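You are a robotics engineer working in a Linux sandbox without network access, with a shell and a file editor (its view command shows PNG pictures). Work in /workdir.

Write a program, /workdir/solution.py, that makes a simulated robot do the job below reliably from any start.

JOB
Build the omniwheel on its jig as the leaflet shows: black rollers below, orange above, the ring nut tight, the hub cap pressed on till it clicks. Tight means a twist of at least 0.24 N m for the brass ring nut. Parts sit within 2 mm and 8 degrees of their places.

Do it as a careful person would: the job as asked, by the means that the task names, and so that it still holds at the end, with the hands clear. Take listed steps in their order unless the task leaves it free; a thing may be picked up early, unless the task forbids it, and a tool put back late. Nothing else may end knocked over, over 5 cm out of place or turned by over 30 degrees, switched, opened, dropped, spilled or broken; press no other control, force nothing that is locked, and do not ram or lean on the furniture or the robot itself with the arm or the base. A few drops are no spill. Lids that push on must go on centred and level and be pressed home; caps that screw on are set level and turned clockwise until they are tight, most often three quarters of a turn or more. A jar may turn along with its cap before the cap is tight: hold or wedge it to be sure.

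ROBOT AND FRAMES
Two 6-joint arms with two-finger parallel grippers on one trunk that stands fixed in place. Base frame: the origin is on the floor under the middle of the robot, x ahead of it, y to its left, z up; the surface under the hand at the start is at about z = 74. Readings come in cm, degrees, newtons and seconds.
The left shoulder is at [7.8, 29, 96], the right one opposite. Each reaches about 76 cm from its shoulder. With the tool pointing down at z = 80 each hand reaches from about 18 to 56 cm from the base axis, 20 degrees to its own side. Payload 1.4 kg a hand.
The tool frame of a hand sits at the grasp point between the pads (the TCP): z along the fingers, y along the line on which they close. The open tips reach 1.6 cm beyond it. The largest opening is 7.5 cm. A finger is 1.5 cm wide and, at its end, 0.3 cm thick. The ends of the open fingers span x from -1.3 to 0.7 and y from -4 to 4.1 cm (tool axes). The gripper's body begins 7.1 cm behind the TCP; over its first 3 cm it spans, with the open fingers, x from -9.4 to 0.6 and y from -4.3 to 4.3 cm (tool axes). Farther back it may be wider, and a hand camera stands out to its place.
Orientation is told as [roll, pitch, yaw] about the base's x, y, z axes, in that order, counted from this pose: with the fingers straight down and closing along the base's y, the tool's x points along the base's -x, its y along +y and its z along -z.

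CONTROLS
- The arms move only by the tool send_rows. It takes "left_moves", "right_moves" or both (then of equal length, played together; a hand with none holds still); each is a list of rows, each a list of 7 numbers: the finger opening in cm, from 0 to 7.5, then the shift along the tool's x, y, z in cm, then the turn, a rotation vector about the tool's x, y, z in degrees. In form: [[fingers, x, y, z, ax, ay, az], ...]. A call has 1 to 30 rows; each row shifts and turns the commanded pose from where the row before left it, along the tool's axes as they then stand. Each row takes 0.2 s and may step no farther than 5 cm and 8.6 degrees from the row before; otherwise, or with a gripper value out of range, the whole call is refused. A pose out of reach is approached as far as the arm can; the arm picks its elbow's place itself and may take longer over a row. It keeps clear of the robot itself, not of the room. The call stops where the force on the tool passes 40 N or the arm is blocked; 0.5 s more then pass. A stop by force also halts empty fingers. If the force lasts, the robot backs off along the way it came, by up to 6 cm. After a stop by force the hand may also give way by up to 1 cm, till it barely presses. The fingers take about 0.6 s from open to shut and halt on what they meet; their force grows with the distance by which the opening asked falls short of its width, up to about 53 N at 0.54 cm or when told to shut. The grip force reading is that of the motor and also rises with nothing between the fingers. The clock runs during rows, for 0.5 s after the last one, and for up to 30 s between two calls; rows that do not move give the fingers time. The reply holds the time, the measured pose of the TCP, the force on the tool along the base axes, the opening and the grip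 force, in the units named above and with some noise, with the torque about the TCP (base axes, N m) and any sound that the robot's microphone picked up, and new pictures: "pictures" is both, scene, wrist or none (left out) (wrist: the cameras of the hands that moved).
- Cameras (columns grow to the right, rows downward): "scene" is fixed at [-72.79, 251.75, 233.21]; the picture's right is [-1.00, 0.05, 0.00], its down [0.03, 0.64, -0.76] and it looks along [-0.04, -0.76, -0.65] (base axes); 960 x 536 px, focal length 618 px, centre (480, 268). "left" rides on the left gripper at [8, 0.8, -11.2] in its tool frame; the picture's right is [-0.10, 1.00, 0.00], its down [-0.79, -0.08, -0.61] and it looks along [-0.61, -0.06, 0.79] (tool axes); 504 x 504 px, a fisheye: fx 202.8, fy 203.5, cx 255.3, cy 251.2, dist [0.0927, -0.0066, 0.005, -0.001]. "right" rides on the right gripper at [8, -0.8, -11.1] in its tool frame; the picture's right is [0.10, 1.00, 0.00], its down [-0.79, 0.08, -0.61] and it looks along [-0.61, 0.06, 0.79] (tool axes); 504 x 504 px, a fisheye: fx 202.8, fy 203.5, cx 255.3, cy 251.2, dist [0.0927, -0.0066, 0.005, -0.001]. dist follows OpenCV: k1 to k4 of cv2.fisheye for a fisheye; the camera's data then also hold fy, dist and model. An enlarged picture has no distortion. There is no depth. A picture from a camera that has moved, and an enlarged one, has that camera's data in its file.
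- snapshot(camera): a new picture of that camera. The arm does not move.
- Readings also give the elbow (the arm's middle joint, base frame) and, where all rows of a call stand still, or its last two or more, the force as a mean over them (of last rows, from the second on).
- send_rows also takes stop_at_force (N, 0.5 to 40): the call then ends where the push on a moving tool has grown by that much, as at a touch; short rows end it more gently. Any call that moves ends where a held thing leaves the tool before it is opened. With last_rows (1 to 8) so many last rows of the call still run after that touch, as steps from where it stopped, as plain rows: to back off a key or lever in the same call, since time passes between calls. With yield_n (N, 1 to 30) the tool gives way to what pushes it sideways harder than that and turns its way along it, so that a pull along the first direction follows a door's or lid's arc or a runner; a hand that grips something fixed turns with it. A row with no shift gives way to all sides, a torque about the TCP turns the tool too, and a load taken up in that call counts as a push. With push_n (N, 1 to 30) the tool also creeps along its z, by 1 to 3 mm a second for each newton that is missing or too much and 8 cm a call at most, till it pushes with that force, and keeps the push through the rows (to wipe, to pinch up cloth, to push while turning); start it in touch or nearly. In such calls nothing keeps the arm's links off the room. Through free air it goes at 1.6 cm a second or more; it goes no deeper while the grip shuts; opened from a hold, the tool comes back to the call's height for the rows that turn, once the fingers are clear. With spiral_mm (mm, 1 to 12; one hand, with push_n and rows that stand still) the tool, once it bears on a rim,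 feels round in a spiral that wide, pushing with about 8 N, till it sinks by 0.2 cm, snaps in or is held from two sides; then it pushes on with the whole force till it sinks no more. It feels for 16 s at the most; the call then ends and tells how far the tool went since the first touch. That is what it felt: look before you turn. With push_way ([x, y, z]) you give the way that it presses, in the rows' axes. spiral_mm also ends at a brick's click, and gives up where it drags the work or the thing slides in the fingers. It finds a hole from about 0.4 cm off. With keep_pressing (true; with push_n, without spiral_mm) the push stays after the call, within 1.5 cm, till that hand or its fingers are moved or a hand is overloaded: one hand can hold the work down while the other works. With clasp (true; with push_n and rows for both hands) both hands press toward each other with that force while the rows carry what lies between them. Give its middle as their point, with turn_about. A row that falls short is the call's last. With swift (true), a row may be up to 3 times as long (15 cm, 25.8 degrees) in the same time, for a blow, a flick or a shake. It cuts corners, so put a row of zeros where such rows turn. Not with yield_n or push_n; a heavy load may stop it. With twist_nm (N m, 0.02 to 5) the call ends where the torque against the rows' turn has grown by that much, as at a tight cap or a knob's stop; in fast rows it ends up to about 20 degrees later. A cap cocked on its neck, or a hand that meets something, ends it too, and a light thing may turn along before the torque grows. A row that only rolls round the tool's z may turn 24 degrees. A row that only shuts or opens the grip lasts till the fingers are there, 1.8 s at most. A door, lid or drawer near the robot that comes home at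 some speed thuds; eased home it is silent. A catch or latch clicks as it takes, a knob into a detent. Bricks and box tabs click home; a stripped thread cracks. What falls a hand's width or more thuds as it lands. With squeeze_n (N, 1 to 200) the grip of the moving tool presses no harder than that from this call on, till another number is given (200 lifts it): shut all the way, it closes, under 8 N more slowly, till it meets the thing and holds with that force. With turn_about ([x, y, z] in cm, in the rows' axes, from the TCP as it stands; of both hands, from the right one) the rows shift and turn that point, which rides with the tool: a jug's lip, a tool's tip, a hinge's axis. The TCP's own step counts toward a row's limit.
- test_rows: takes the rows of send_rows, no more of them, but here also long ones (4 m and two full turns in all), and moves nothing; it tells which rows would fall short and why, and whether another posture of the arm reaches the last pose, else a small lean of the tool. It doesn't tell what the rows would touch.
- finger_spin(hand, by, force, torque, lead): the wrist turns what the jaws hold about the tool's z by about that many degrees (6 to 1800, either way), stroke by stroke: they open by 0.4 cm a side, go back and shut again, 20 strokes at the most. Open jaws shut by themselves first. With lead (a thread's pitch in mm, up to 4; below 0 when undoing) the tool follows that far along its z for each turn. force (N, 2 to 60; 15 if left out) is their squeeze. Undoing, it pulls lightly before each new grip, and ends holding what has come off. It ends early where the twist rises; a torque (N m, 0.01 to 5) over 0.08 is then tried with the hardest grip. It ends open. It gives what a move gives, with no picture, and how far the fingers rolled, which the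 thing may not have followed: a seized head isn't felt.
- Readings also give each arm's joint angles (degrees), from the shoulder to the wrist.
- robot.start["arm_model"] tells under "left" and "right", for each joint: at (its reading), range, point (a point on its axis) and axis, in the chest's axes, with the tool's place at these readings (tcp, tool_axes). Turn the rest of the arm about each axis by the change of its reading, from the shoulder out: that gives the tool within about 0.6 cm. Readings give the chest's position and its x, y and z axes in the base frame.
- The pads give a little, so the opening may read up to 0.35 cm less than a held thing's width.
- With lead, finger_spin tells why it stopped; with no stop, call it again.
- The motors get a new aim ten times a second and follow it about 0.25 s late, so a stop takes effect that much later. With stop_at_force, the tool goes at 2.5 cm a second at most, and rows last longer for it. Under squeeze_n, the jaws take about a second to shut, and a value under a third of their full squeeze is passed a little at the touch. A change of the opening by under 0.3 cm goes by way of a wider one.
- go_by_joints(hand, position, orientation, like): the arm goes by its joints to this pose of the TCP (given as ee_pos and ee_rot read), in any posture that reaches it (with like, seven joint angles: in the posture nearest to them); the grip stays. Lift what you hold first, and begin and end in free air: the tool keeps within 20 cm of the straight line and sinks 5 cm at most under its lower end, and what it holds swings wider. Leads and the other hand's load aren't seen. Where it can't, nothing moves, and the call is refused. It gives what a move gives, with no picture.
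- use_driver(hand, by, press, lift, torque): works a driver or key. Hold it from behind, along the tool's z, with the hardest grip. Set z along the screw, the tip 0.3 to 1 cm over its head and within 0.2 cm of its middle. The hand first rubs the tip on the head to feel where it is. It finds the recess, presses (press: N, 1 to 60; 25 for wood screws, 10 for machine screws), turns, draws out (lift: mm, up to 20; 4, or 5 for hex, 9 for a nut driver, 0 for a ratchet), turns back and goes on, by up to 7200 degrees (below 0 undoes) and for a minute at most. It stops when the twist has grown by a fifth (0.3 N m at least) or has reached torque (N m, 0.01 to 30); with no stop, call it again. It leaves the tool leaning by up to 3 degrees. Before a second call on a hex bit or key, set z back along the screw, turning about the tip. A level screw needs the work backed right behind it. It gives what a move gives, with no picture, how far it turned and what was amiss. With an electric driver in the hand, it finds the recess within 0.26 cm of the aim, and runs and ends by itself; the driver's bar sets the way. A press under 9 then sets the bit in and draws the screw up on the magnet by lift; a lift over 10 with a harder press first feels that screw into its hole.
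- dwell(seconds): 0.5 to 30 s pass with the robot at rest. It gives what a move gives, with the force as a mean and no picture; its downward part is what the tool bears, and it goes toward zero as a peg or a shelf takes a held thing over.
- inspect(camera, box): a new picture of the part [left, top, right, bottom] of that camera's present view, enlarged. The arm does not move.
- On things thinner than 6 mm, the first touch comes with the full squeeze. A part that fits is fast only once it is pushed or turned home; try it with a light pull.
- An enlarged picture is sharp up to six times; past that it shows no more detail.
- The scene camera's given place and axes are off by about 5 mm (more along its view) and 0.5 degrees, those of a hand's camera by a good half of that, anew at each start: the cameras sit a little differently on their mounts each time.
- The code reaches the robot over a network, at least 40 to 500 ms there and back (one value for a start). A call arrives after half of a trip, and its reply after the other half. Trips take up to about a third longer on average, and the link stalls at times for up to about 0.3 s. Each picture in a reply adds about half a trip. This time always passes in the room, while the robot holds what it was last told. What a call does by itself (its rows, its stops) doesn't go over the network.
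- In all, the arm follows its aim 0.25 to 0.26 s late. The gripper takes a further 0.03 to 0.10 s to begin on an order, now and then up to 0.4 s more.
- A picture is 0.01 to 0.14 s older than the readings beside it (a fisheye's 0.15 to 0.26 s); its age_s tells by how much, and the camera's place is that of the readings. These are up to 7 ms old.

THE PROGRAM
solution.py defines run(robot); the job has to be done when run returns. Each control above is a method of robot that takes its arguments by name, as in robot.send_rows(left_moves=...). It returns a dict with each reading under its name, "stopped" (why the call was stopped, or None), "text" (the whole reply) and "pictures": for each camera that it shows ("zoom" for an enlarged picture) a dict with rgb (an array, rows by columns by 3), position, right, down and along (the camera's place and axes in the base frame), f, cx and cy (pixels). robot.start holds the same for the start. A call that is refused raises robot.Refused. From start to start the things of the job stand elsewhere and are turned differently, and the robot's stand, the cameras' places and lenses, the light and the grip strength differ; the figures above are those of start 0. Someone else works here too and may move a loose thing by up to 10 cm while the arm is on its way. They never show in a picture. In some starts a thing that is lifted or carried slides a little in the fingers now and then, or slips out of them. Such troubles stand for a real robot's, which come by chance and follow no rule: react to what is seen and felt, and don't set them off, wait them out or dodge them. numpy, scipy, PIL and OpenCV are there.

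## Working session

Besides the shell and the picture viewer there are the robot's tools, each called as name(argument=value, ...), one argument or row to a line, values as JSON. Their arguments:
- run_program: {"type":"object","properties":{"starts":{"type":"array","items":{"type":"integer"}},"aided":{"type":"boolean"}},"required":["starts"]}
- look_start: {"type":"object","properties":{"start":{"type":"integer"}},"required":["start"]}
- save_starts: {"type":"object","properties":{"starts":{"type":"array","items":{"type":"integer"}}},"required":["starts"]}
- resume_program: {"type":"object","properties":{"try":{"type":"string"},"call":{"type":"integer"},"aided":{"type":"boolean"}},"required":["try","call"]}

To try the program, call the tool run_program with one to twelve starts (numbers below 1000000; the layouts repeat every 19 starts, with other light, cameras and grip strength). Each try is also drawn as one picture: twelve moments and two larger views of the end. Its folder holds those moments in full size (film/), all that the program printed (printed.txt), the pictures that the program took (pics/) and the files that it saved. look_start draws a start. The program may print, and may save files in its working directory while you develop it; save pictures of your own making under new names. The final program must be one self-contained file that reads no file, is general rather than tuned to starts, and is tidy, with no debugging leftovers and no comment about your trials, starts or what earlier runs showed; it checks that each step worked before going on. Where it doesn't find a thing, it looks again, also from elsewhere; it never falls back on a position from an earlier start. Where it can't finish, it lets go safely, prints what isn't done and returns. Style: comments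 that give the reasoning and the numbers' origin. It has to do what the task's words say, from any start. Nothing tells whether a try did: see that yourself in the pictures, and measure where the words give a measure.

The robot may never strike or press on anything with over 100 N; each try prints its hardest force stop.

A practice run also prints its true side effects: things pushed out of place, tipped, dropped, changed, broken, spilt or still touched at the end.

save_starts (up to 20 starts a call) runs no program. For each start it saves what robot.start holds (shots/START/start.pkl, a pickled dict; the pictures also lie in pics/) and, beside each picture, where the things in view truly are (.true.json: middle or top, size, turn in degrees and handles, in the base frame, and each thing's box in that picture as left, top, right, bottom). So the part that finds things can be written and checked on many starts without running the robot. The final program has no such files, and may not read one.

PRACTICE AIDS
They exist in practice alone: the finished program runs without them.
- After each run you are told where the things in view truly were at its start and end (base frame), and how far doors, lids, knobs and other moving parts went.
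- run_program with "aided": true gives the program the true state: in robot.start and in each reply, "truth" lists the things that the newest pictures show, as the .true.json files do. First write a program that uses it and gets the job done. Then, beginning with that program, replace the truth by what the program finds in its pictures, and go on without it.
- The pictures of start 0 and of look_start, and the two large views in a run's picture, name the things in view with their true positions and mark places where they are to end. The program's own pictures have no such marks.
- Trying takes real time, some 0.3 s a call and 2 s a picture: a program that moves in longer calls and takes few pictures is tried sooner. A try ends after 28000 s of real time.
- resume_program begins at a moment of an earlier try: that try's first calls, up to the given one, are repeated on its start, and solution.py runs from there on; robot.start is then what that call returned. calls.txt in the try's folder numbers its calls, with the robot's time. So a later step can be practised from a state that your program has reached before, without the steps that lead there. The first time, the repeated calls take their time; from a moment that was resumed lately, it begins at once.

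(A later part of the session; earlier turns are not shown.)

View /workdir/m.jpg

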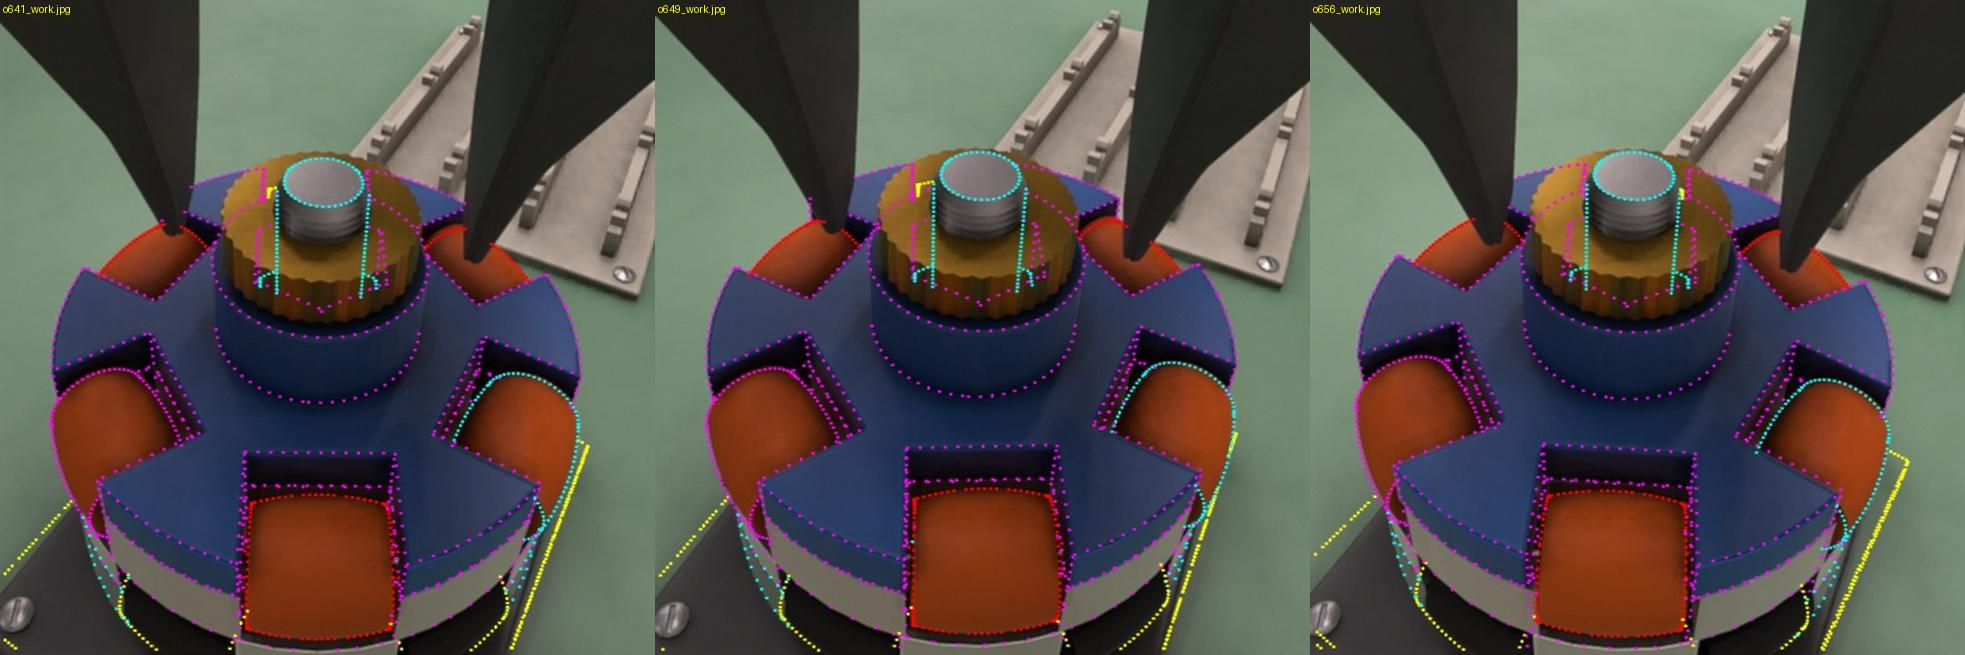

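```bash
cd /workdir && wc src/*.py && cat src/j_build.py
```

```text
   108    466   3197 src/a_geometry.py
   194    982   8312 src/b_shapes.py
    44    364   2698 src/c_parts.py
    33    319   2201 src/c_zhand.py
   124   1161   8129 src/c_zkinds.py
   206   1360  10840 src/d_vision.py
   110    744   5602 src/e_colours.py
   327   2237  18090 src/f_arm.py
   378   2342  19468 src/g_cell.py
   158   1189   9000 src/h_plan.py
   146    957   7932 src/i_job.py
   366   2456  20040 src/j_build.py
  2194  14577 115509 total


# ---------------------------------------------------------------- building the wheel

WORK_SUPPORT = 0.3      # the wheel has many edges between parts of like colour, and more in the hand's shadow
# Standard deviations of poses: the arm's remaining error, the hub's play in its socket, and a part's in its seat.
WORK_AT_REST = np.array([0.3, 0.3, 0.2, 1, 1, 3])
PLAY_IN_JIG = np.array([0.15, 0.15, 0.1, 1.5, 1.5, 3])
PLAY_IN_SEAT = np.array([0.06, 0.06, 0.03, 0.5, 0.5, 1.5])
# The torque reading holds up to about 0.15 N m of the joints' friction, so this much leaves the 0.24 N m a wide margin.
TIGHT = 0.5


def in_axes_of(pose, spread):
    axes = np.kron(np.eye(2), pose[:3, :3])
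    return axes * spread ** 2 @ axes.T


def turned_about(point, angle, pose):
    return shift(*point) @ rz(angle) @ shift(*-point) @ pose


class Assembler(Handler):
    """Fitted parts are kept at their nominal poses. Each picture of the wheel tells how far the arm finds it off them."""

    def seats_of(self, kind):
        return self.every(kind.holder)[0].pose @ kind.seats

    def free_seats(self, kind):
        taken = [thing.seat for thing in self.every(kind)]
        costs = [np.inf if number in taken else 0 for number in range(kind.count)]
        return Target(self.seats_of(kind), costs, kind.entry + 1, kind.drops)

    # ---- seeing the work

    def sight_work(self, view, doubtful=None):
        """Moves the view to where it fits the jig and the wheel, and gives the motion from their nominal
        pose to the one at which the arm finds them. None if the picture doesn't show them, or the wheel is tipped."""
        pivot, offset = raised(self.jig.pose, 4), np.eye(4)
        wheel = [part for part in self.wheel() if part is not doubtful]
        stages = [([self.jig, *wheel], WORK_AT_REST, [(0, 0.25), (0, 0.6)])]
        if wheel:
            stages.append((wheel, PLAY_IN_JIG, [(yaw, 0.3) for yaw in (-3.5, 0, 3.5)]))
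        for parts, spread, starts in stages:
            group = Group([(part.kind.shape, inv(pivot) @ part.pose) for part in parts])
            others = self.bodies(*parts) + ([(self.held.kind.shape, inv(offset) @ self.held.pose)] if self.held else [])
            fit = best_of(fit_pose(view, group, pivot @ rz(yaw), spread, others, reach) for yaw, reach in starts)
            view.move(pivot @ inv(fit.pose))
            offset = offset @ fit.pose @ inv(pivot)
        return offset if fit.support > WORK_SUPPORT and tilt_of(offset) < 2.2 else None

    def sight_held(self, view, tool):
        """Finds how the part lies between the fingers, since it may have slid."""
        shape, spread = self.held.kind.shape, in_axes_of(tool, IN_HAND)
        starts = product((self.in_hand, inv(self.grip.tool)), (0.08, 0.2, 0.5))
        fit = best_of(fit_pose(view, shape, tool @ start, spread, self.bodies(), reach) for start, reach in starts)
        if fit.support > GOOD_SUPPORT:
            self.in_hand = inv(tool) @ fit.pose
        return fit.support > GOOD_SUPPORT

    def line_up(self, arm, seat, seen_before=True):
        """From a picture of the held part and the work: the tool's pose that has the part in this seat,
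        and how far over that the fingers must let go. None if the picture doesn't show them."""
        held, kind = self.held, self.held.kind
        self.check_held(arm)
        held.pose = arm.pose @ self.in_hand
        view = arm.zoom((held.middle, min(kind.shape.radius, 5) + 0.6), (self.every(kind.holder)[0].middle, 5.3))
        offset = self.sight_work(view)
        if offset is None:
            return None
        # Close to a far seat, the hub hides the part; then the last sight of it has to do.
        if not self.sight_held(view, inv(offset) @ arm.pose) and not seen_before:
            return None
        tool = most_like(self.seats_of(kind)[seat] @ kind.turns @ inv(self.in_hand), arm.pose)
        _, drop = place_cost(self, held, Grip(inv(self.in_hand), self.grip.width), tool, (kind.drops[0], kind.mouth), np.inf)
        return offset @ tool, drop

    def sits(self, arm, views, part):
        """Whether the pictures show the part in its seat, and no better anywhere near it."""
        kind, others = part.kind, self.bodies(part)
        snug = fit_pose(views, kind.shape, part.pose, PLAY_IN_SEAT, others, 0.15)
        starts = [part.pose @ shift(0, aside, up) for aside, up in ((0, 0.2), (-0.3, 0.45), (0.3, 0.45))]
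        loose = best_of(fit_pose(views, kind.shape, start, ON_THE_WORK, others, 0.25) for start in starts)
        off = difference(most_like(part.pose @ kind.turns, loose.pose), loose.pose)
        # The job allows 2 mm and 8 degrees.
        astray = (norm(off[:3]) > 0.2 or norm(off[3:]) > 7) and loose.support > snug.support + 0.06
        return snug.support > WORK_SUPPORT and not astray and (kind.count == 1 or coloured(arm, views, kind, part.pose, others) > 0.5)

    def inspect(self, arm, kind):
        """Looks from two sides, and in doubt from three more, whether the fitted parts of this kind sit.
        Those that don't are loose parts again, wherever they lie."""
        doubtful = [part for part in self.wheel() if part.kind is kind]
        middle = np.r_[self.jig.middle[:2], doubtful[0].middle[2]]
        for leans in ((-20, 20), (32, 5, -32)):
            views = [self.look(arm, middle, 7, 25, lean) for lean in leans]
            offsets = {view: self.sight_work(view, doubtful[0] if kind.count == 1 else None) for view in views}
            clear = [view for view in views if offsets[view] is not None]
            doubtful = [part for part in doubtful if not (clear and self.sits(arm, clear, part))]
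            if not doubtful:
                # The hub can turn by some degrees in its socket.
                for part in self.wheel():
                    part.pose = turned_about(self.jig.middle, yaw_of(offsets[clear[0]]), part.pose)
                return
            if len(leans) == 2:
                self.right_wheel(arm)
        for part in doubtful:
            part.seat, others = None, self.bodies(part)
            starts = [part.pose @ shift(0, aside, up) for aside in (-0.4, 0.4) for up in np.arange(0.4, kind.mouth + 0.3, 0.5)]
            fit = best_of(fit_pose(views, kind.shape, start, ON_SOMETHING, others, 0.4) for start in starts)
            part.pose, part.covariance = fit.pose, fit.covariance
            if fit.support < GOOD_SUPPORT:
                self.lose(part, middle)

    def right_wheel(self, arm):
        """If the hub has climbed onto the rim of its socket, which tips it by 9 degrees, takes the wheel by its top and sets it back."""
        hub, wheel = self.every(WHEEL_HUB)[0], self.wheel()
        group, others = Group([(part.kind.shape, inv(hub.pose) @ part.pose) for part in wheel]), self.bodies(*wheel)
        starts = np.array([hub.pose] + [nudged(hub.pose, [0, 0, 0.3, *tilt, 0]) for tilt in polar(9, range(0, 360, 30))])
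        view = self.look(arm, hub.middle, 7, 25)
        fit = best_fit(view, group, np.concatenate([starts @ rz(yaw) for yaw in (0, -8, 8, -16, 16)]), ON_THE_WORK, 1.0, others)
        if fit.support < WORK_SUPPORT or tilt_of(fit.pose) < 3:
            return
        headings = heading_to(arm, hub.middle) - yaw_of(fit.pose) + np.array([-30, 0, 30])
        grips = np.array([grip.tool for grip in pitched_grips((0, 0, STUD_TOP), headings, 1.3, 1.54)])
        seat = most_like(self.seats_of(WHEEL_HUB)[0] @ WHEEL_HUB.turns, fit.pose)
        costs = posture_costs(arm, fit.pose @ grips, HOVER) + posture_costs(arm, seat @ grips, 1)
        grip = grips[np.argmin(costs + [palm_cost(self, fit.pose @ grip, [(group, fit.pose)]) for grip in grips])]
        arm.opening = 4.6       # wide enough for the nut, if that is on already
        self.travel(arm, raised(fit.pose @ grip, 2), descent=1)
        fit = fit_pose(arm.zoom((hub.middle, 7)), group, fit.pose, fit.covariance + np.diag(TRAINED_ARM ** 2), others, 0.3)
        arm.settle(fit.pose @ grip, 0.12)
        arm.set_fingers(0, squeeze_n=SQUEEZE)
        arm.burden = sum(part.kind.weight for part in wheel)
        arm.settle(raised(seat @ grip, SOCKET_DEPTH + 0.2), 0.1, SLOWLY)
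        arm.glide(seat @ grip, SLOWLY)
        arm.burden = 0.0
        arm.glide(seat @ grip, SLOWLY)
        arm.set_fingers(4.6)
        for part, (_, on_hub) in zip(wheel, group.bodies):
            part.pose = seat @ on_hub

    # ---- fitting a part

    def lower(self, arm, goal, drop):
        """Down by stages. The arm is soft, so a part that is caught only holds it back, with about 3 N for each cm.
        A part on the wheel's axis is then turned to and fro, which lets it find its way."""
        kind = self.held.kind
        for height in [*np.arange(kind.mouth - 0.8, drop + 0.4, -1.3), drop]:
            stage = raised(goal, height)
            arm.glide(stage, SLOWLY)
            if arm.pose[2, 3] > stage[2, 3] + 0.35 and kind.count == 1:
                axis = (stage @ self.in_hand)[:3, 3]
                arm.follow(*[[arm.joints_for(turned_about(axis, angle, stage))] for angle in (2, 4, 1, -2, -4, -1, 3, -3, 0)])
            self.check_held(arm)
            if arm.pose[2, 3] > stage[2, 3] + 0.35:
                return False
        return True

    def height_in_seat(self, arm, seat):
        """How far a picture shows the held part over its seat; infinite unless it is right in line with it."""
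        sight = self.line_up(arm, seat)
        if sight is None:
            return np.inf
        seated = sight[0] @ self.in_hand
        off = difference(seated, arm.pose @ self.in_hand)
        leeway = [0.3, 0.19] if self.held.kind.shape is ROLLER else 0.16       # the fit's play and the picture's error
        return off[2] if norm(off[:2] @ rz(yaw_of(seated))[:2, :2] / leeway) < 1 and norm(off[3:]) < 5 else np.inf

    def press_cap(self, arm):
        """Presses harder step by step till the cap clicks, which takes about 11 N.
        Should the click go unheard, the cap has to be seen in its seat after the hardest press."""
        joints = arm.joints
        for force in (4, 8, 12, 15, 18):
            reply = arm.follow([joints], press=force, stride=1, squeeze_n=2 * SQUEEZE)
            clicked = any(sound in str(reply.get("heard")) for sound in ("snap", "click"))
            if clicked or reply["stopped"]:
                break
        arm.follow([joints], press=1.5, stride=1)
        return clicked or (not reply["stopped"] and self.height_in_seat(arm, 0) < 0.1)

    def insert(self, arm, place):
        """Steers the held part over its seat by sight and lowers it; where it catches, lifts it and tries again."""
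        kind = self.held.kind
        for height in (1, 4):
            self.travel(arm, raised(place.tool, kind.entry + height), descent=1)
            sight = self.line_up(arm, place.seat, seen_before=False)
            if sight:
                break
        else:
            return False
        if kind.entry > kind.mouth:
            arm.settle(raised(sight[0], kind.entry + 0.4), 0.15)
        # Seen end on, a roller's place along its axis may be off by as much as its pocket allows, so later tries vary that.
        for along in (0, 0, -0.1, 0.1, -0.17, 0.17):
            arm.settle(raised(sight[0], kind.mouth + 0.3), 0.12)
            goal, drop = sight = self.line_up(arm, place.seat) or sight
            goal = goal @ shift(*along * (kind.shape is ROLLER) * self.in_hand[:3, 0])
            # A part that has slid far in the fingers leaves them no room, or asks for a pose that the arm can't take.
            if drop is None or arm.settle(raised(goal, kind.mouth + 0.3)) > 0.5:
                break
            if self.lower(arm, goal, drop) and self.height_in_seat(arm, place.seat) < drop + 0.3:
                if kind is not HUB_CAP or self.press_cap(arm):
                    return True
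        return False

    # ---- the nut

    def sight_nut(self, arm, nut):
        """The nut's place as the arm finds it, and its height over its seat. None if it isn't on the stud."""
        view = arm.zoom((nut.middle - [0, 0, 1.5], 5.5))
        offset = self.sight_work(view)
        starts = [raised(nut.pose, -sunk) for sunk in (-0.15, 0.15)]
        fit = best_of(fit_pose(view, NUT, start, [0.1, 0.1, 0.3, 3, 3, 1], self.bodies(nut), 0.3) for start in starts)
        if offset is None or fit.support < WORK_SUPPORT + 0.05:
            return None, None
        nut.pose = fit.pose
        return (offset @ fit.pose)[:3, 3], fit.pose[2, 3] - self.seats_of(RING_NUT)[0, 2, 3]

    def tighten(self, arm, stroke):
        """Turns on in small steps; once the nut stands, the soft arm winds up by about 0.13 N m a degree. True when tight."""
        angle = 3
        while angle < len(stroke) and not arm.follow([stroke[angle]], press=3)["stopped"]:
            if arm.torque[2] >= TIGHT:
                return True
            angle += int(np.clip((TIGHT - arm.torque[2]) / 0.13 + 1, 1, 4))
        return False

    def screw_down(self, nut):
        """Runs the nut down stroke by stroke with a light grip, then tightens it with a hard one. True when it is tight."""
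        arm, grip, first, last = widest_stroke(self, nut)
        seat = self.seats_of(RING_NUT)[0]
        nut.pose = raised(seat, np.clip(nut.pose[2, 3] - seat[2, 3], 0, THREAD))
        arm.opening = grip.width + 1.3
        self.travel(arm, raised(shift(*nut.pose[:3, 3]) @ rz(first) @ grip.tool, 1.5), descent=1)
        stalled, turned, turned_low = False, 0, 0
        for _ in range(12 + int(9 * 360 / (first - last))):     # half again as many turns as the thread has
            place, height = self.sight_nut(arm, nut)
            # A nut that hasn't sunk in two and a half turns has missed the thread.
            if place is None or (turned > 900 and height > THREAD - 0.1):
                return False
            # A stroke's postures, degree by degree.
            stroke = [arm.joints_for(shift(*place) @ rz(yaw) @ grip.tool) for yaw in np.arange(first, last, -1)]
            home = height < 0.2 and (stalled or turned_low > 700)
            arm.settle(shift(*place) @ rz(first) @ grip.tool, 0.12)
            arm.set_fingers(0, squeeze_n=40 if home else 12)
            gripped = abs(arm.gap - grip.width) < 0.45
            tight = gripped and home and self.tighten(arm, stroke)
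            if gripped and not home:
                # A stop takes a quarter of a second to act, so the last turn is made slowly.
                stopped = arm.follow(stroke[::4], swing=8.2 if height > 0.2 else 4, press=1.5, twist_nm=0.2)["stopped"]
                stalled = bool(stopped)     # by the twist, or because the fingers have slid off a nut that stands
                turned += (first - last) * (not stopped)
                turned_low += (first - last) * (not stopped and height < 0.2)
            arm.follow([arm.joints])
            arm.set_fingers(grip.width + 1.3)
            if tight:
                return True
            arm.follow(stroke[np.argmin(norm(stroke - arm.joints))::-4])
        raise Unfinished("the ring nut won't run home")

    # ---- the order of work

    def next_part(self, kind):
        """The loose thing to deal with now: first what would be buried under the wheel or lies on it, then the handiest part."""
        def in_the_works(thing):
            low = thing.middle[2] < TABLE_Z + 3.5
            return norm((thing.middle - self.jig.middle)[:2]) < 7.5 and (kind in (WHEEL_HUB, GREY_DISC) or not low)

        things = [thing for thing in self.loose() if thing.kind is kind or (in_the_works(thing) and thing.setbacks < 2)]
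        return min(things, key=lambda thing: (thing.setbacks + len(thing.tried_grips) // (6 if in_the_works(thing) else 2),
                                              not in_the_works(thing), thing.kind is kind, not thing.laid_ready,
                                              norm(thing.middle - self.working.base)))

    def finish_off(self, thing, seat):
        """What is left to do once a part lies in its seat."""
        if thing.kind is not RING_NUT or self.screw_down(thing):
            thing.seat, thing.pose = seat, self.seats_of(thing.kind)[seat]
            self.inspect(self.working, thing.kind)
        else:
            self.right_wheel(self.working)

    def work_on(self, kind):
        """One step toward having all parts of this kind in their seats."""
        thing = self.next_part(kind)
        if not self.confirm(thing):
            return
        plan = None
        if thing.kind is kind:
            target = self.free_seats(kind)
            gaps = norm(target.seats[:, :3, 3] - thing.pose[:3, 3]) + target.costs
            # A nut that has taken the thread must not be lifted: the wheel would come along.
            threaded = kind is RING_NUT and gaps.min() < THREAD - 0.2
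            if threaded or (gaps.min() < kind.drops[0] + 0.35 and not thing.doubted):
                thing.doubted = True
                return self.finish_off(thing, gaps.argmin())
            plan = make_plan(self, thing, target, EASY_COST * (1 + thing.laid_ready))
        if plan is None:
            thing.setbacks += not self.move_aside(thing)
            if thing.setbacks > 3:
                raise Unfinished("neither hand can get at the " + thing.kind.name)
        elif self.pick_up(thing, plan[0]):
            if self.insert(self.working, plan[1]):
                self.let_go(self.working)
                self.finish_off(thing, plan[1].seat)
            else:
                self.put_away(self.working)
                thing.tried_grips = [plan[0].grip] * 2
                if self.wheel():
                    self.inspect(self.working, max((part.kind for part in self.wheel()), key=LEAFLET.index))

    def missing(self):
        """The kinds that aren't yet all in their seats, in the leaflet's order."""
        return [kind for kind in LEAFLET if sum(part.kind is kind for part in self.wheel()) < kind.count]

    def build(self):
        """Works through the leaflet. A part takes one to three steps, so the limits leave room for many setbacks."""
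        steps, searches = dict.fromkeys(LEAFLET, 0), 0
        while self.missing():
            kind = self.missing()[0]
            steps[kind] += 1
            if steps[kind] > 20 + 5 * kind.count:
                raise Unfinished("the %s won't go in" % kind.name)
            if not any(thing.kind is kind for thing in self.loose()):
                searches += 1
                if searches > 3:
                    raise Unfinished("a %s is nowhere to be seen" % kind.name)
                self.survey()
                continue
            searches = 0
            try:
                self.work_on(kind)
            except Slipped:
                self.recover(kind)

    def recover(self, kind):
        """A part that slipped over a free seat is looked for there first; any other, round the place where it fell."""
        fallen = self.held
        self.let_go(self.working)
        target = self.free_seats(kind)
        gaps = norm(target.seats[:, :2, 3] - fallen.pose[:2, 3]) + target.costs
        if fallen.kind is kind and gaps.min() < 1:
            fallen.pose = raised(target.seats[gaps.argmin()], kind.drops[0])
        else:
            self.lose(fallen, np.r_[fallen.middle[:2], TABLE_Z])

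    def clear_off(self):
        """Lays down what is still held and takes the hands away."""
        if self.held:
            with suppress(Slipped):
                self.put_away(self.working)
        self.held = None
        if self.working:
            self.park(self.working)


def run(robot):
    assembler = Assembler(robot)
    for stage in (assembler.build, assembler.clear_off):
        try:
            stage()
        except (Unfinished, robot.Refused) as trouble:
            print("Stopped:", trouble)
    if assembler.missing():
        print("Not fitted:", ", ".join(kind.name for kind in assembler.missing()))
    else:
        print("The omniwheel is built: all parts sit, the ring nut is tight and the hub cap is on.")
```

```bash
cd /workdir && cat src/f_arm.py && cat t8.py
```

```text
# ---------------------------------------------------------------- the arms

# Joint ranges and link lengths are those of the robot's arm model. The elbow's range begins where it is straight,
# and that of the first joint ends where the arm would meet the trunk.
JOINT_RANGE = np.array([[-148, 70], [-88, 118], [13.8, 175], [-88, 88], [2, 178], [-118, 118]])
UPPER_ARM, FOREARM, FOREARM_RISE, WRIST_LINK = 26.4, 24.5, 6.0, 7.4
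FULL_SPAN = UPPER_ARM + np.hypot(FOREARM, FOREARM_RISE)
WRIST_TO_TOOL = ry(90) @ shift(4.4, 0, 16.63)
BEAM_FRONT, BEAM_TOP = 15, 90       # of the beam that carries the shoulders, as the scene picture shows it
# Rough masses (link, kg, centre): they only have to tell how a joint's load changes with the posture.
LINK_MASSES = [(1, 1.3, [0, 0, 13]), (2, 0.9, [12, 0, 5]), (3, 0.45, [5, 0, 5]), (4, 0.35, [2, 0, 0]),
               (5, 0.7, [8, 0, -0.7])]
SOFTNESS = np.degrees(1 / np.array([80, 80, 80, 10, 10, 10]))    # degrees per N m, from the torque readings
FRICTION_LAG = np.array([0.2, 0.55, 0.25, 0.27, 0.33, 0.3])       # degrees by which a joint stops short of its aim
BASE_PLAY = 0.14    # the first joint carries no weight, so it trails its motor by this many degrees
# The arm's errors: base pose (6), joint offsets (6), give in degrees per N m (6), pose of the hand on the wrist (6).
# The usual values and their spread come from pictures of a fixed object taken in many postures.
USUAL_ERRORS = np.r_[0, 0, 0.35, 0, -0.95, 0,  0, 0.95, 0, 0, 0, 0,
                     0, 0.03, 0, 0.55, 1.1, 0,  0.05, 0, 0.05, -0.13, -0.38, 0]
ERROR_SPREAD = np.r_[3, 3, 0.25, 0.25, 0.25, 4,  0.01, 0.45, 0.35, 0.3, 3, 3,
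                     0.01, 0.03, 0.05, 0.2, 0.3, 0.15,  0.06, 0.03, 0.06, 0.1, 0.1, 0.05]
# Each degree of offset in the wrist's pitch comes with this shift of the whole arm, which takes most of it back.
TRIM = np.array([0.365, 0, -0.12])
PITCH_ERROR = 4 * np.r_[TRIM, np.eye(21)[6]]
ERROR_PRIOR = np.linalg.inv(np.diag(ERROR_SPREAD ** 2) + np.outer(PITCH_ERROR, PITCH_ERROR))


def link_frames(side, joints):
    """The frames after each joint, and the tool's. side: 1 left, -1 right."""
    frames = [shift(6, 30 * side, 96) @ rz(-side * joints[0])]
    for link in (shift(2) @ ry(joints[1]), shift(z=UPPER_ARM) @ ry(joints[2] - 90),
                 shift(FOREARM, 0, FOREARM_RISE) @ ry(joints[3]), shift(WRIST_LINK) @ rz(side * (joints[4] - 90)),
                 rx(-side * joints[5]), WRIST_TO_TOOL):
        frames.append(frames[-1] @ link)
    return np.array(frames)


def joint_axes(side, frames):
    return frames[range(6), :3, [2, 1, 1, 1, 2, 0]] * np.array([-side, 1, 1, 1, side, -side])[:, None]


def joint_loads(side, joints):
    frames = link_frames(side, joints)
    moments = np.zeros((6, 3))
    for link, mass, centre in LINK_MASSES:
        levers = apply(frames[link], centre) - frames[:link + 1, :3, 3]
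        moments[:link + 1, :2] += 0.0981 * mass * levers[:, 1::-1] * [-1, 1]
    return (moments * joint_axes(side, frames)).sum(1)


def least_slack(trim):
    """The elbow takes up the arm's trim r. With the span u short of full, that costs r^2 / 4u of reach,
    so stretching any further than this gains nothing."""
    return 0.6 * norm(trim) + 0.1


def solve_joints(side, tools, trim=None):
    """The inverse of link_frames for one or many tool poses. Out of reach, the arm comes out stretched."""
    wrist = tools @ inv(WRIST_TO_TOOL)
    x, y, z = np.moveaxis(wrist[..., :3, 3] - [6, 30 * side, 96], -1, 0)
    heading = np.arctan2(y, x)
    c, s = np.cos(heading)[..., None], np.sin(heading)[..., None]
    ahead, aside = c * wrist[..., 0, :] + s * wrist[..., 1, :], c * wrist[..., 1, :] - s * wrist[..., 0, :]
    dip = np.arctan2(-wrist[..., 2, 0], ahead[..., 0])
    swing, roll = np.arcsin(np.clip(aside[..., 0], -1, 1)), np.arctan2(-aside[..., 2], aside[..., 1])
    out, up = np.hypot(x, y) - 2 - WRIST_LINK * np.cos(dip), z + WRIST_LINK * np.sin(dip)
    span, forearm = np.hypot(out, up), np.hypot(FOREARM, FOREARM_RISE)
    if trim is not None:
        slack, along = FULL_SPAN - span, (out * np.cos(heading) * trim[0] + up * trim[2]) / span
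        span = FULL_SPAN - np.maximum((slack + np.sqrt(np.maximum(slack ** 2 - along ** 2, 0))) / 2, least_slack(trim))

    def corner(a, b, opposite):
        return np.arccos(np.clip((a ** 2 + b ** 2 - opposite ** 2) / (2 * a * b), -1, 1))

    shoulder = np.arctan2(out, up) - corner(span, UPPER_ARM, forearm)
    elbow = np.pi - corner(UPPER_ARM, forearm, span) + np.arctan2(FOREARM_RISE, FOREARM)
    return np.degrees(np.stack([-side * heading, shoulder, elbow, dip + np.pi / 2 - shoulder - elbow,
                                np.pi / 2 + side * swing, -side * roll], -1))


def camera_pose(picture):
    pose = shift(*picture["position"])
    pose[:3, :3] = Rotation.from_matrix(np.c_[picture["right"], picture["down"], picture["along"]]).as_matrix()
    return pose


class Arm:
    """One arm. Poses are true ones, as far as the arm has learnt its errors; joints are the motors' readings."""

    def __init__(self, robot, name):
        self.robot, self.name, self.side = robot, name, 1 if name == "left" else -1
        self.base = np.array([6, 30 * self.side, 96])
        self.errors, self.sightings = USUAL_ERRORS.copy(), []
        self.joints, self.play, self.opening, self.burden, self.mat = None, 0.0, WIDEST, 0.0, None
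        self.read(robot.start)
        self.lens = robot.start["pictures"][name]
        self.aim = self.told_pose       # the commanded pose, from which the next row counts
        self.adrift = False             # whether that pose is known only roughly
        self.told_mount = inv(self.told_pose) @ camera_pose(self.lens)
        self.mount = self.told_mount

    # ---- where the tool is

    def read(self, reply):
        # The joint angles give the finer orientation, the tool's reading the finer position.
        told = link_frames(self.side, np.delete(reply[self.name + "_joint angles"], 2))[-1]
        told[:3, 3] = reply[self.name + "_ee_pos"]
        self.pass_through(solve_joints(self.side, told))
        self.gap = reply[self.name + "_finger_gap"]
        self.torque = np.array(reply[self.name + "_ft_torque"])
        return reply

    def pass_through(self, joints):
        if self.joints is not None:
            self.play = np.clip(self.play + self.joints[0] - joints[0], -BASE_PLAY, BASE_PLAY)
        self.joints = joints

    def _ends(self):
        base = shift(*self.base)
        return nudged(base, self.errors[:6]) @ inv(base), nudged(np.eye(4), self.errors[18:])

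    def _bend(self, loads):
        return self.errors[6:12] + self.errors[12:18] * loads

    @property
    def trim(self):
        return USUAL_ERRORS[:3] + TRIM * self.errors[9]

    def _stretch(self, frames):
        """The direction from shoulder to wrist, the trim along it, and how far the span is short of full."""
        span = frames[3, :3, 3] - frames[1, :3, 3]
        return unit(span), self.trim @ unit(span), max(FULL_SPAN - norm(span), 0.8 * least_slack(self.trim))

    def true_frames(self, joints, play=0.0):
        base, hand = self._ends()
        bend = self._bend(joint_loads(self.side, joints)) + [play, 0, 0, 0, 0, 0]
        frames = base @ link_frames(self.side, joints + bend)
        direction, along, slack = self._stretch(frames)
        frames[3:, :3, 3] -= direction * along ** 2 / (4 * slack)
        frames[-1] = frames[-1] @ hand
        return frames

    @property
    def told_pose(self):
        return link_frames(self.side, self.joints)[-1]

    @property
    def pose(self):
        return self.true_frames(self.joints, self.play)[-1]

    def joints_for(self, tools):
        """The joint readings at which the tool has this pose. Many poses share one estimate of the give."""
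        base, hand = self._ends()
        bent = solve_joints(self.side, inv(base) @ tools @ inv(hand), self.trim)
        joints = bent - self._bend(np.array([0, 10, 5.5, 0.8, 0, 0]))
        return bent - self._bend(joint_loads(self.side, joints)) if joints.ndim == 1 else joints

    def room(self, joints):
        """Degrees from each joint to the nearer end of its range."""
        low = JOINT_RANGE[:, 0] + np.eye(6)[2] * (2 * np.degrees(np.arccos(1 - least_slack(self.trim) / FULL_SPAN)) + 1)
        return np.minimum(joints - low, JOINT_RANGE[:, 1] - joints)

    def beam_gap(self, tools):
        """How far the hand's camera, which stands out toward the robot, stays off the shoulders' beam."""
        points = placed(inv(self._ends()[0]) @ tools, CAMERA_SKIN)
        return np.maximum(points[..., 0] - BEAM_FRONT, points[..., 2] - BEAM_TOP).min(-1)

    def learn(self, seen, true, weights=np.ones(6)):
        """Refits the errors, given that what this arm sees at one pose truly has the other."""
        others = [s for s in self.sightings if np.abs(s[0] - self.joints).max() > 5 or (s[-1] != weights).any()]
        self.sightings = others + [(self.joints, self.play, inv(self.pose) @ seen, true, weights)]
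        for _ in range(4 if len(self.sightings) < 10 else 1):
            matrix, vector = ERROR_PRIOR, ERROR_PRIOR @ (USUAL_ERRORS - self.errors)
            for joints, play, in_tool, goal, weight in self.sightings:
                frames = self.true_frames(joints, play)
                there, tool_axes = frames[-1] @ in_tool, frames[-1, :3, :3].T

                def turns(axes, pivots):
                    return np.c_[np.radians(np.cross(axes, there[:3, 3] - pivots)), axes]

                by_joint = turns(joint_axes(self.side, frames), frames[:6, :3, 3])
                slopes = np.vstack([np.eye(3, 6), turns(np.eye(3), self.base), by_joint,
                                    by_joint * joint_loads(self.side, joints)[:, None],
                                    tool_axes @ np.eye(3, 6), turns(tool_axes, frames[-1, :3, 3])])
                # What the model leaves unexplained is about 0.7 mm and 0.2 degrees; far more counts for less.
                miss, scale = difference(there, goal), weight / np.repeat([0.07, 0.2], 3)
                scale = scale ** 2 / np.sqrt(1 + (norm(miss * scale) / 5) ** 2)
                matrix, vector = matrix + slopes * scale @ slopes.T, vector + slopes * scale @ miss
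            self.errors = self.errors + np.linalg.solve(matrix, vector)

    # ---- pictures

    def _view(self, picture):
        self.pass_through(solve_joints(self.side, camera_pose(picture) @ inv(self.told_mount)))
        tool = self.pose
        return View(picture, tool @ self.mount, hand_bodies(tool, self.gap))

    def glance(self):
        glance = Glance(self._view(self.robot.snapshot(camera=self.name)["pictures"][self.name]))
        self.mat = glance.mat
        return glance

    @property
    def camera(self):
        tool = self.pose
        return Camera(self.lens, tool @ self.mount, hand_bodies(tool, self.gap))

    def sees(self, centre, radius, within, clear=0.9):
        """Whether this ball is near enough, this much clear of the hand, and seen from well above."""
        camera = self.camera
        pixels = camera.pixels(camera.facing(centre, np.r_[circle(radius), circle(radius / 3)]))
        sight = centre - camera.pose[:3, 3]
        if norm(sight) > within or unit(sight)[2] > -0.6 or not camera.shows(pixels).all():
            return False
        return open_sight(camera)[tuple(pixels.astype(int).T[::-1])].mean() > clear

    def zoom(self, *balls):
        """An enlarged picture of these balls, each a centre and a radius."""
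        camera = self.camera
        pixels = camera.pixels(np.vstack([camera.facing(centre, circle(radius)) for centre, radius in balls]))
        half = np.clip(np.ptp(pixels, axis=0).max() / 2, camera.size[0] / 12, 150)     # sharp up to six times
        middle = np.clip((pixels.min(0) + pixels.max(0)) / 2, half, camera.size - half)
        box = [int(v) for v in (*(middle - half), *(middle + half))]
        return self._view(self.robot.inspect(camera=self.name, box=box)["pictures"]["zoom"])

    def find_mount(self):
        """The camera sits a little off its told place; the open fingers in its picture tell how."""
        picture = self.robot.inspect(camera=self.name, box=[140, 140, 370, 370])["pictures"]["zoom"]
        view = View(picture, self.told_mount, [(PALM, np.eye(4))])
        fit = best_of(fit_pose(view, OPEN_FINGERS, np.eye(4), [0.5] * 6, reach=reach) for reach in (0.25, 0.5, 0.9))
        if fit.support > 0.55:
            self.mount = inv(fit.pose) @ self.told_mount
        return fit.support > 0.55

    # ---- moves

    def send(self, aims, **options):
        """Plays a row for each of these aims. Rows count to two decimals, so the aim is kept track of in the same way."""
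        rows = []
        for aim in aims:
            step = np.round(difference(np.eye(4), inv(self.aim) @ aim), 2)
            self.aim = self.aim @ nudged(np.eye(4), step)
            rows.append([round(float(self.opening), 2), *step.tolist()])
        fell_short = False
        for first in range(0, len(rows), 30):
            reply = self.read(self.robot.send_rows(**{self.name + "_moves": rows[first:first + 30]}, **options))
            fell_short |= "out of reach" in reply["text"]
            if reply["stopped"]:
                break
        if reply["stopped"] or fell_short:
            self.aim, self.adrift = self.told_pose, True
        return reply

    def anchor(self):
        """A stop sets the aims of both arms to about where they are. An absolute move on the spot makes it known exactly."""
        pose = self.told_pose
        angles = Rotation.from_matrix((pose @ DOWN)[:3, :3]).as_euler("xyz", degrees=True)
        with suppress(self.robot.Refused):
            reply = self.read(self.robot.go_by_joints(hand=self.name, position=pose[:3, 3].tolist(), orientation=angles.tolist(),
                                                      like=np.insert(self.joints, 2, 0).tolist()))
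            self.aim, self.adrift = pose, bool(reply["stopped"])

    def _steps_along(self, postures):
        tools = [link_frames(self.side, joints)[-1] for joints in postures]
        return np.array([difference(np.eye(4), inv(a) @ b) for a, b in zip(tools, tools[1:])])

    def _paced(self, path, stride, swing):
        """Postures along the path, one for each row."""
        fine = np.vstack([path[:1]] + [np.linspace(a, b, int(np.abs(b - a).max() / 3) + 2)[1:] for a, b in zip(path, path[1:])])
        steps = self._steps_along(fine)
        # The angle by which the elbow takes up the trim changes by 1 degree a row at most, however fast the arm goes.
        stretches = [self._stretch(link_frames(self.side, joints)) for joints in fine]
        taken_up = np.degrees([along * np.sqrt(2 / (FULL_SPAN * slack)) for _, along, slack in stretches])
        effort = np.r_[0, np.cumsum(np.max([norm(steps[:, :3]) / stride, norm(steps[:, 3:]) / swing, np.abs(np.diff(taken_up)) / 0.9,
                                            np.abs(np.diff(fine, axis=0)).max(1) / 12], axis=0))]
        marks = np.linspace(0, effort[-1], int(effort[-1]) + 2)
        return np.stack([np.interp(marks, effort, column) for column in fine.T], 1)

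    def strain(self, joints, lift):
        """How far beyond these joints the aim has to lie for the tool to push up by so many newtons."""
        frames = link_frames(self.side, joints)
        levers = np.cross(joint_axes(self.side, frames), apply(frames[-1], [0, 0, 1]) - frames[:6, :3, 3])[:, 2] / 100
        return (SOFTNESS + self.errors[12:18]) * levers * lift

    def follow(self, *legs, stride=3.5, swing=8.2, press=0.0, lead=0.0, **options):
        """Goes through each leg's joint readings in rows of at most stride cm and swing degrees, with a row of rest
        between the legs. press: the downward force. lead: how far the aim runs ahead of the joints, till the last row."""
        postures = [solve_joints(self.side, self.aim)]
        for leg in legs:
            leg = [joints + lead + self.strain(joints, self.burden - press) for joints in leg]
            postures += list(self._paced(np.r_[postures[-1:], np.clip(leg, *JOINT_RANGE.T)], stride, swing))
        if np.any(lead):
            postures += [postures[-1], postures[-1] - lead]
        for joints in postures:
            if abs(joints[0] - postures[-1][0]) > 4 * BASE_PLAY:
                self.pass_through(joints)
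        return self.send([link_frames(self.side, joints)[-1] for joints in postures[2:]], **options)

    def line(self, start, goal):
        """Joint readings along the straight way between two poses."""
        way = difference(start, goal)
        count = int(max(norm(way[:3]) / 0.8, norm(way[3:]) / 4)) + 1
        return [self.joints_for(nudged(start, way * (k + 1) / count)) for k in range(count)]

    def glide(self, goal, stride=0.6, **options):
        """A short straight move, with the aim ahead of each joint by as much as friction holds it back."""
        path = np.array(self.line(self.pose, goal))
        # The first motor has to cross its play to move the arm; once the arm is there, it rests in the middle of it.
        path[:, 0] += 0.8 * np.clip(3 * (path[-1, 0] - self.joints[0] - self.play), -BASE_PLAY, BASE_PLAY)
        return self.follow(path, stride=stride, lead=FRICTION_LAG * np.tanh((path[-1] - self.joints) / 0.22), **options)

    def settle(self, goal, tolerance=0.07, stride=0.6):
        """Brings the tool to a pose in free air and tells how far off it ends. Each move scatters by about 1 mm, so it may take a few."""
        for _ in range(7):
            miss = difference(goal, self.pose)
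            if norm(miss[:2]) < tolerance and abs(miss[2]) < 0.14 and norm(miss[3:]) < 0.8:
                break
            self.glide(goal, stride)
            if self.pose[2, 3] > goal[2, 3] + 0.6:      # something holds it up
                break
        return norm(difference(goal, self.pose)[:3])

    def set_fingers(self, opening, **options):
        self.opening = min(opening, WIDEST)
        return self.send([self.aim] * 2, **options)
from lib import *
import lib
lib.note=lambda *a:None
d='runs/042_start151'
L=pickle.load(open(d+'/log.pkl','rb'))
ims=[]
for n,m in ((641,647),(649,654),(656,670)):
    c,view,db=load_obj(d+'/h%d.pkl'%n); off=c.sight_work(view,db); a=c.working
    for l in L:
        if l[0]=='call' and l[2]=='send_rows' and n<=l[1]<=m:
            q=np.delete(l[4][a.name+'_joint angles'],2); a.read(l[4])
            T=inv(c.seats_of(RING_NUT)[0])@inv(off)@a.pose
            p=apply(T,finger_skin(a.gap)); h=len(p)//2
            print(l[1],'tcp',T[:3,3],'gap',a.gap,'lowest',p[p[:h,2].argmin()],p[h+p[h:,2].argmin()], 'tq',a.torque)
```

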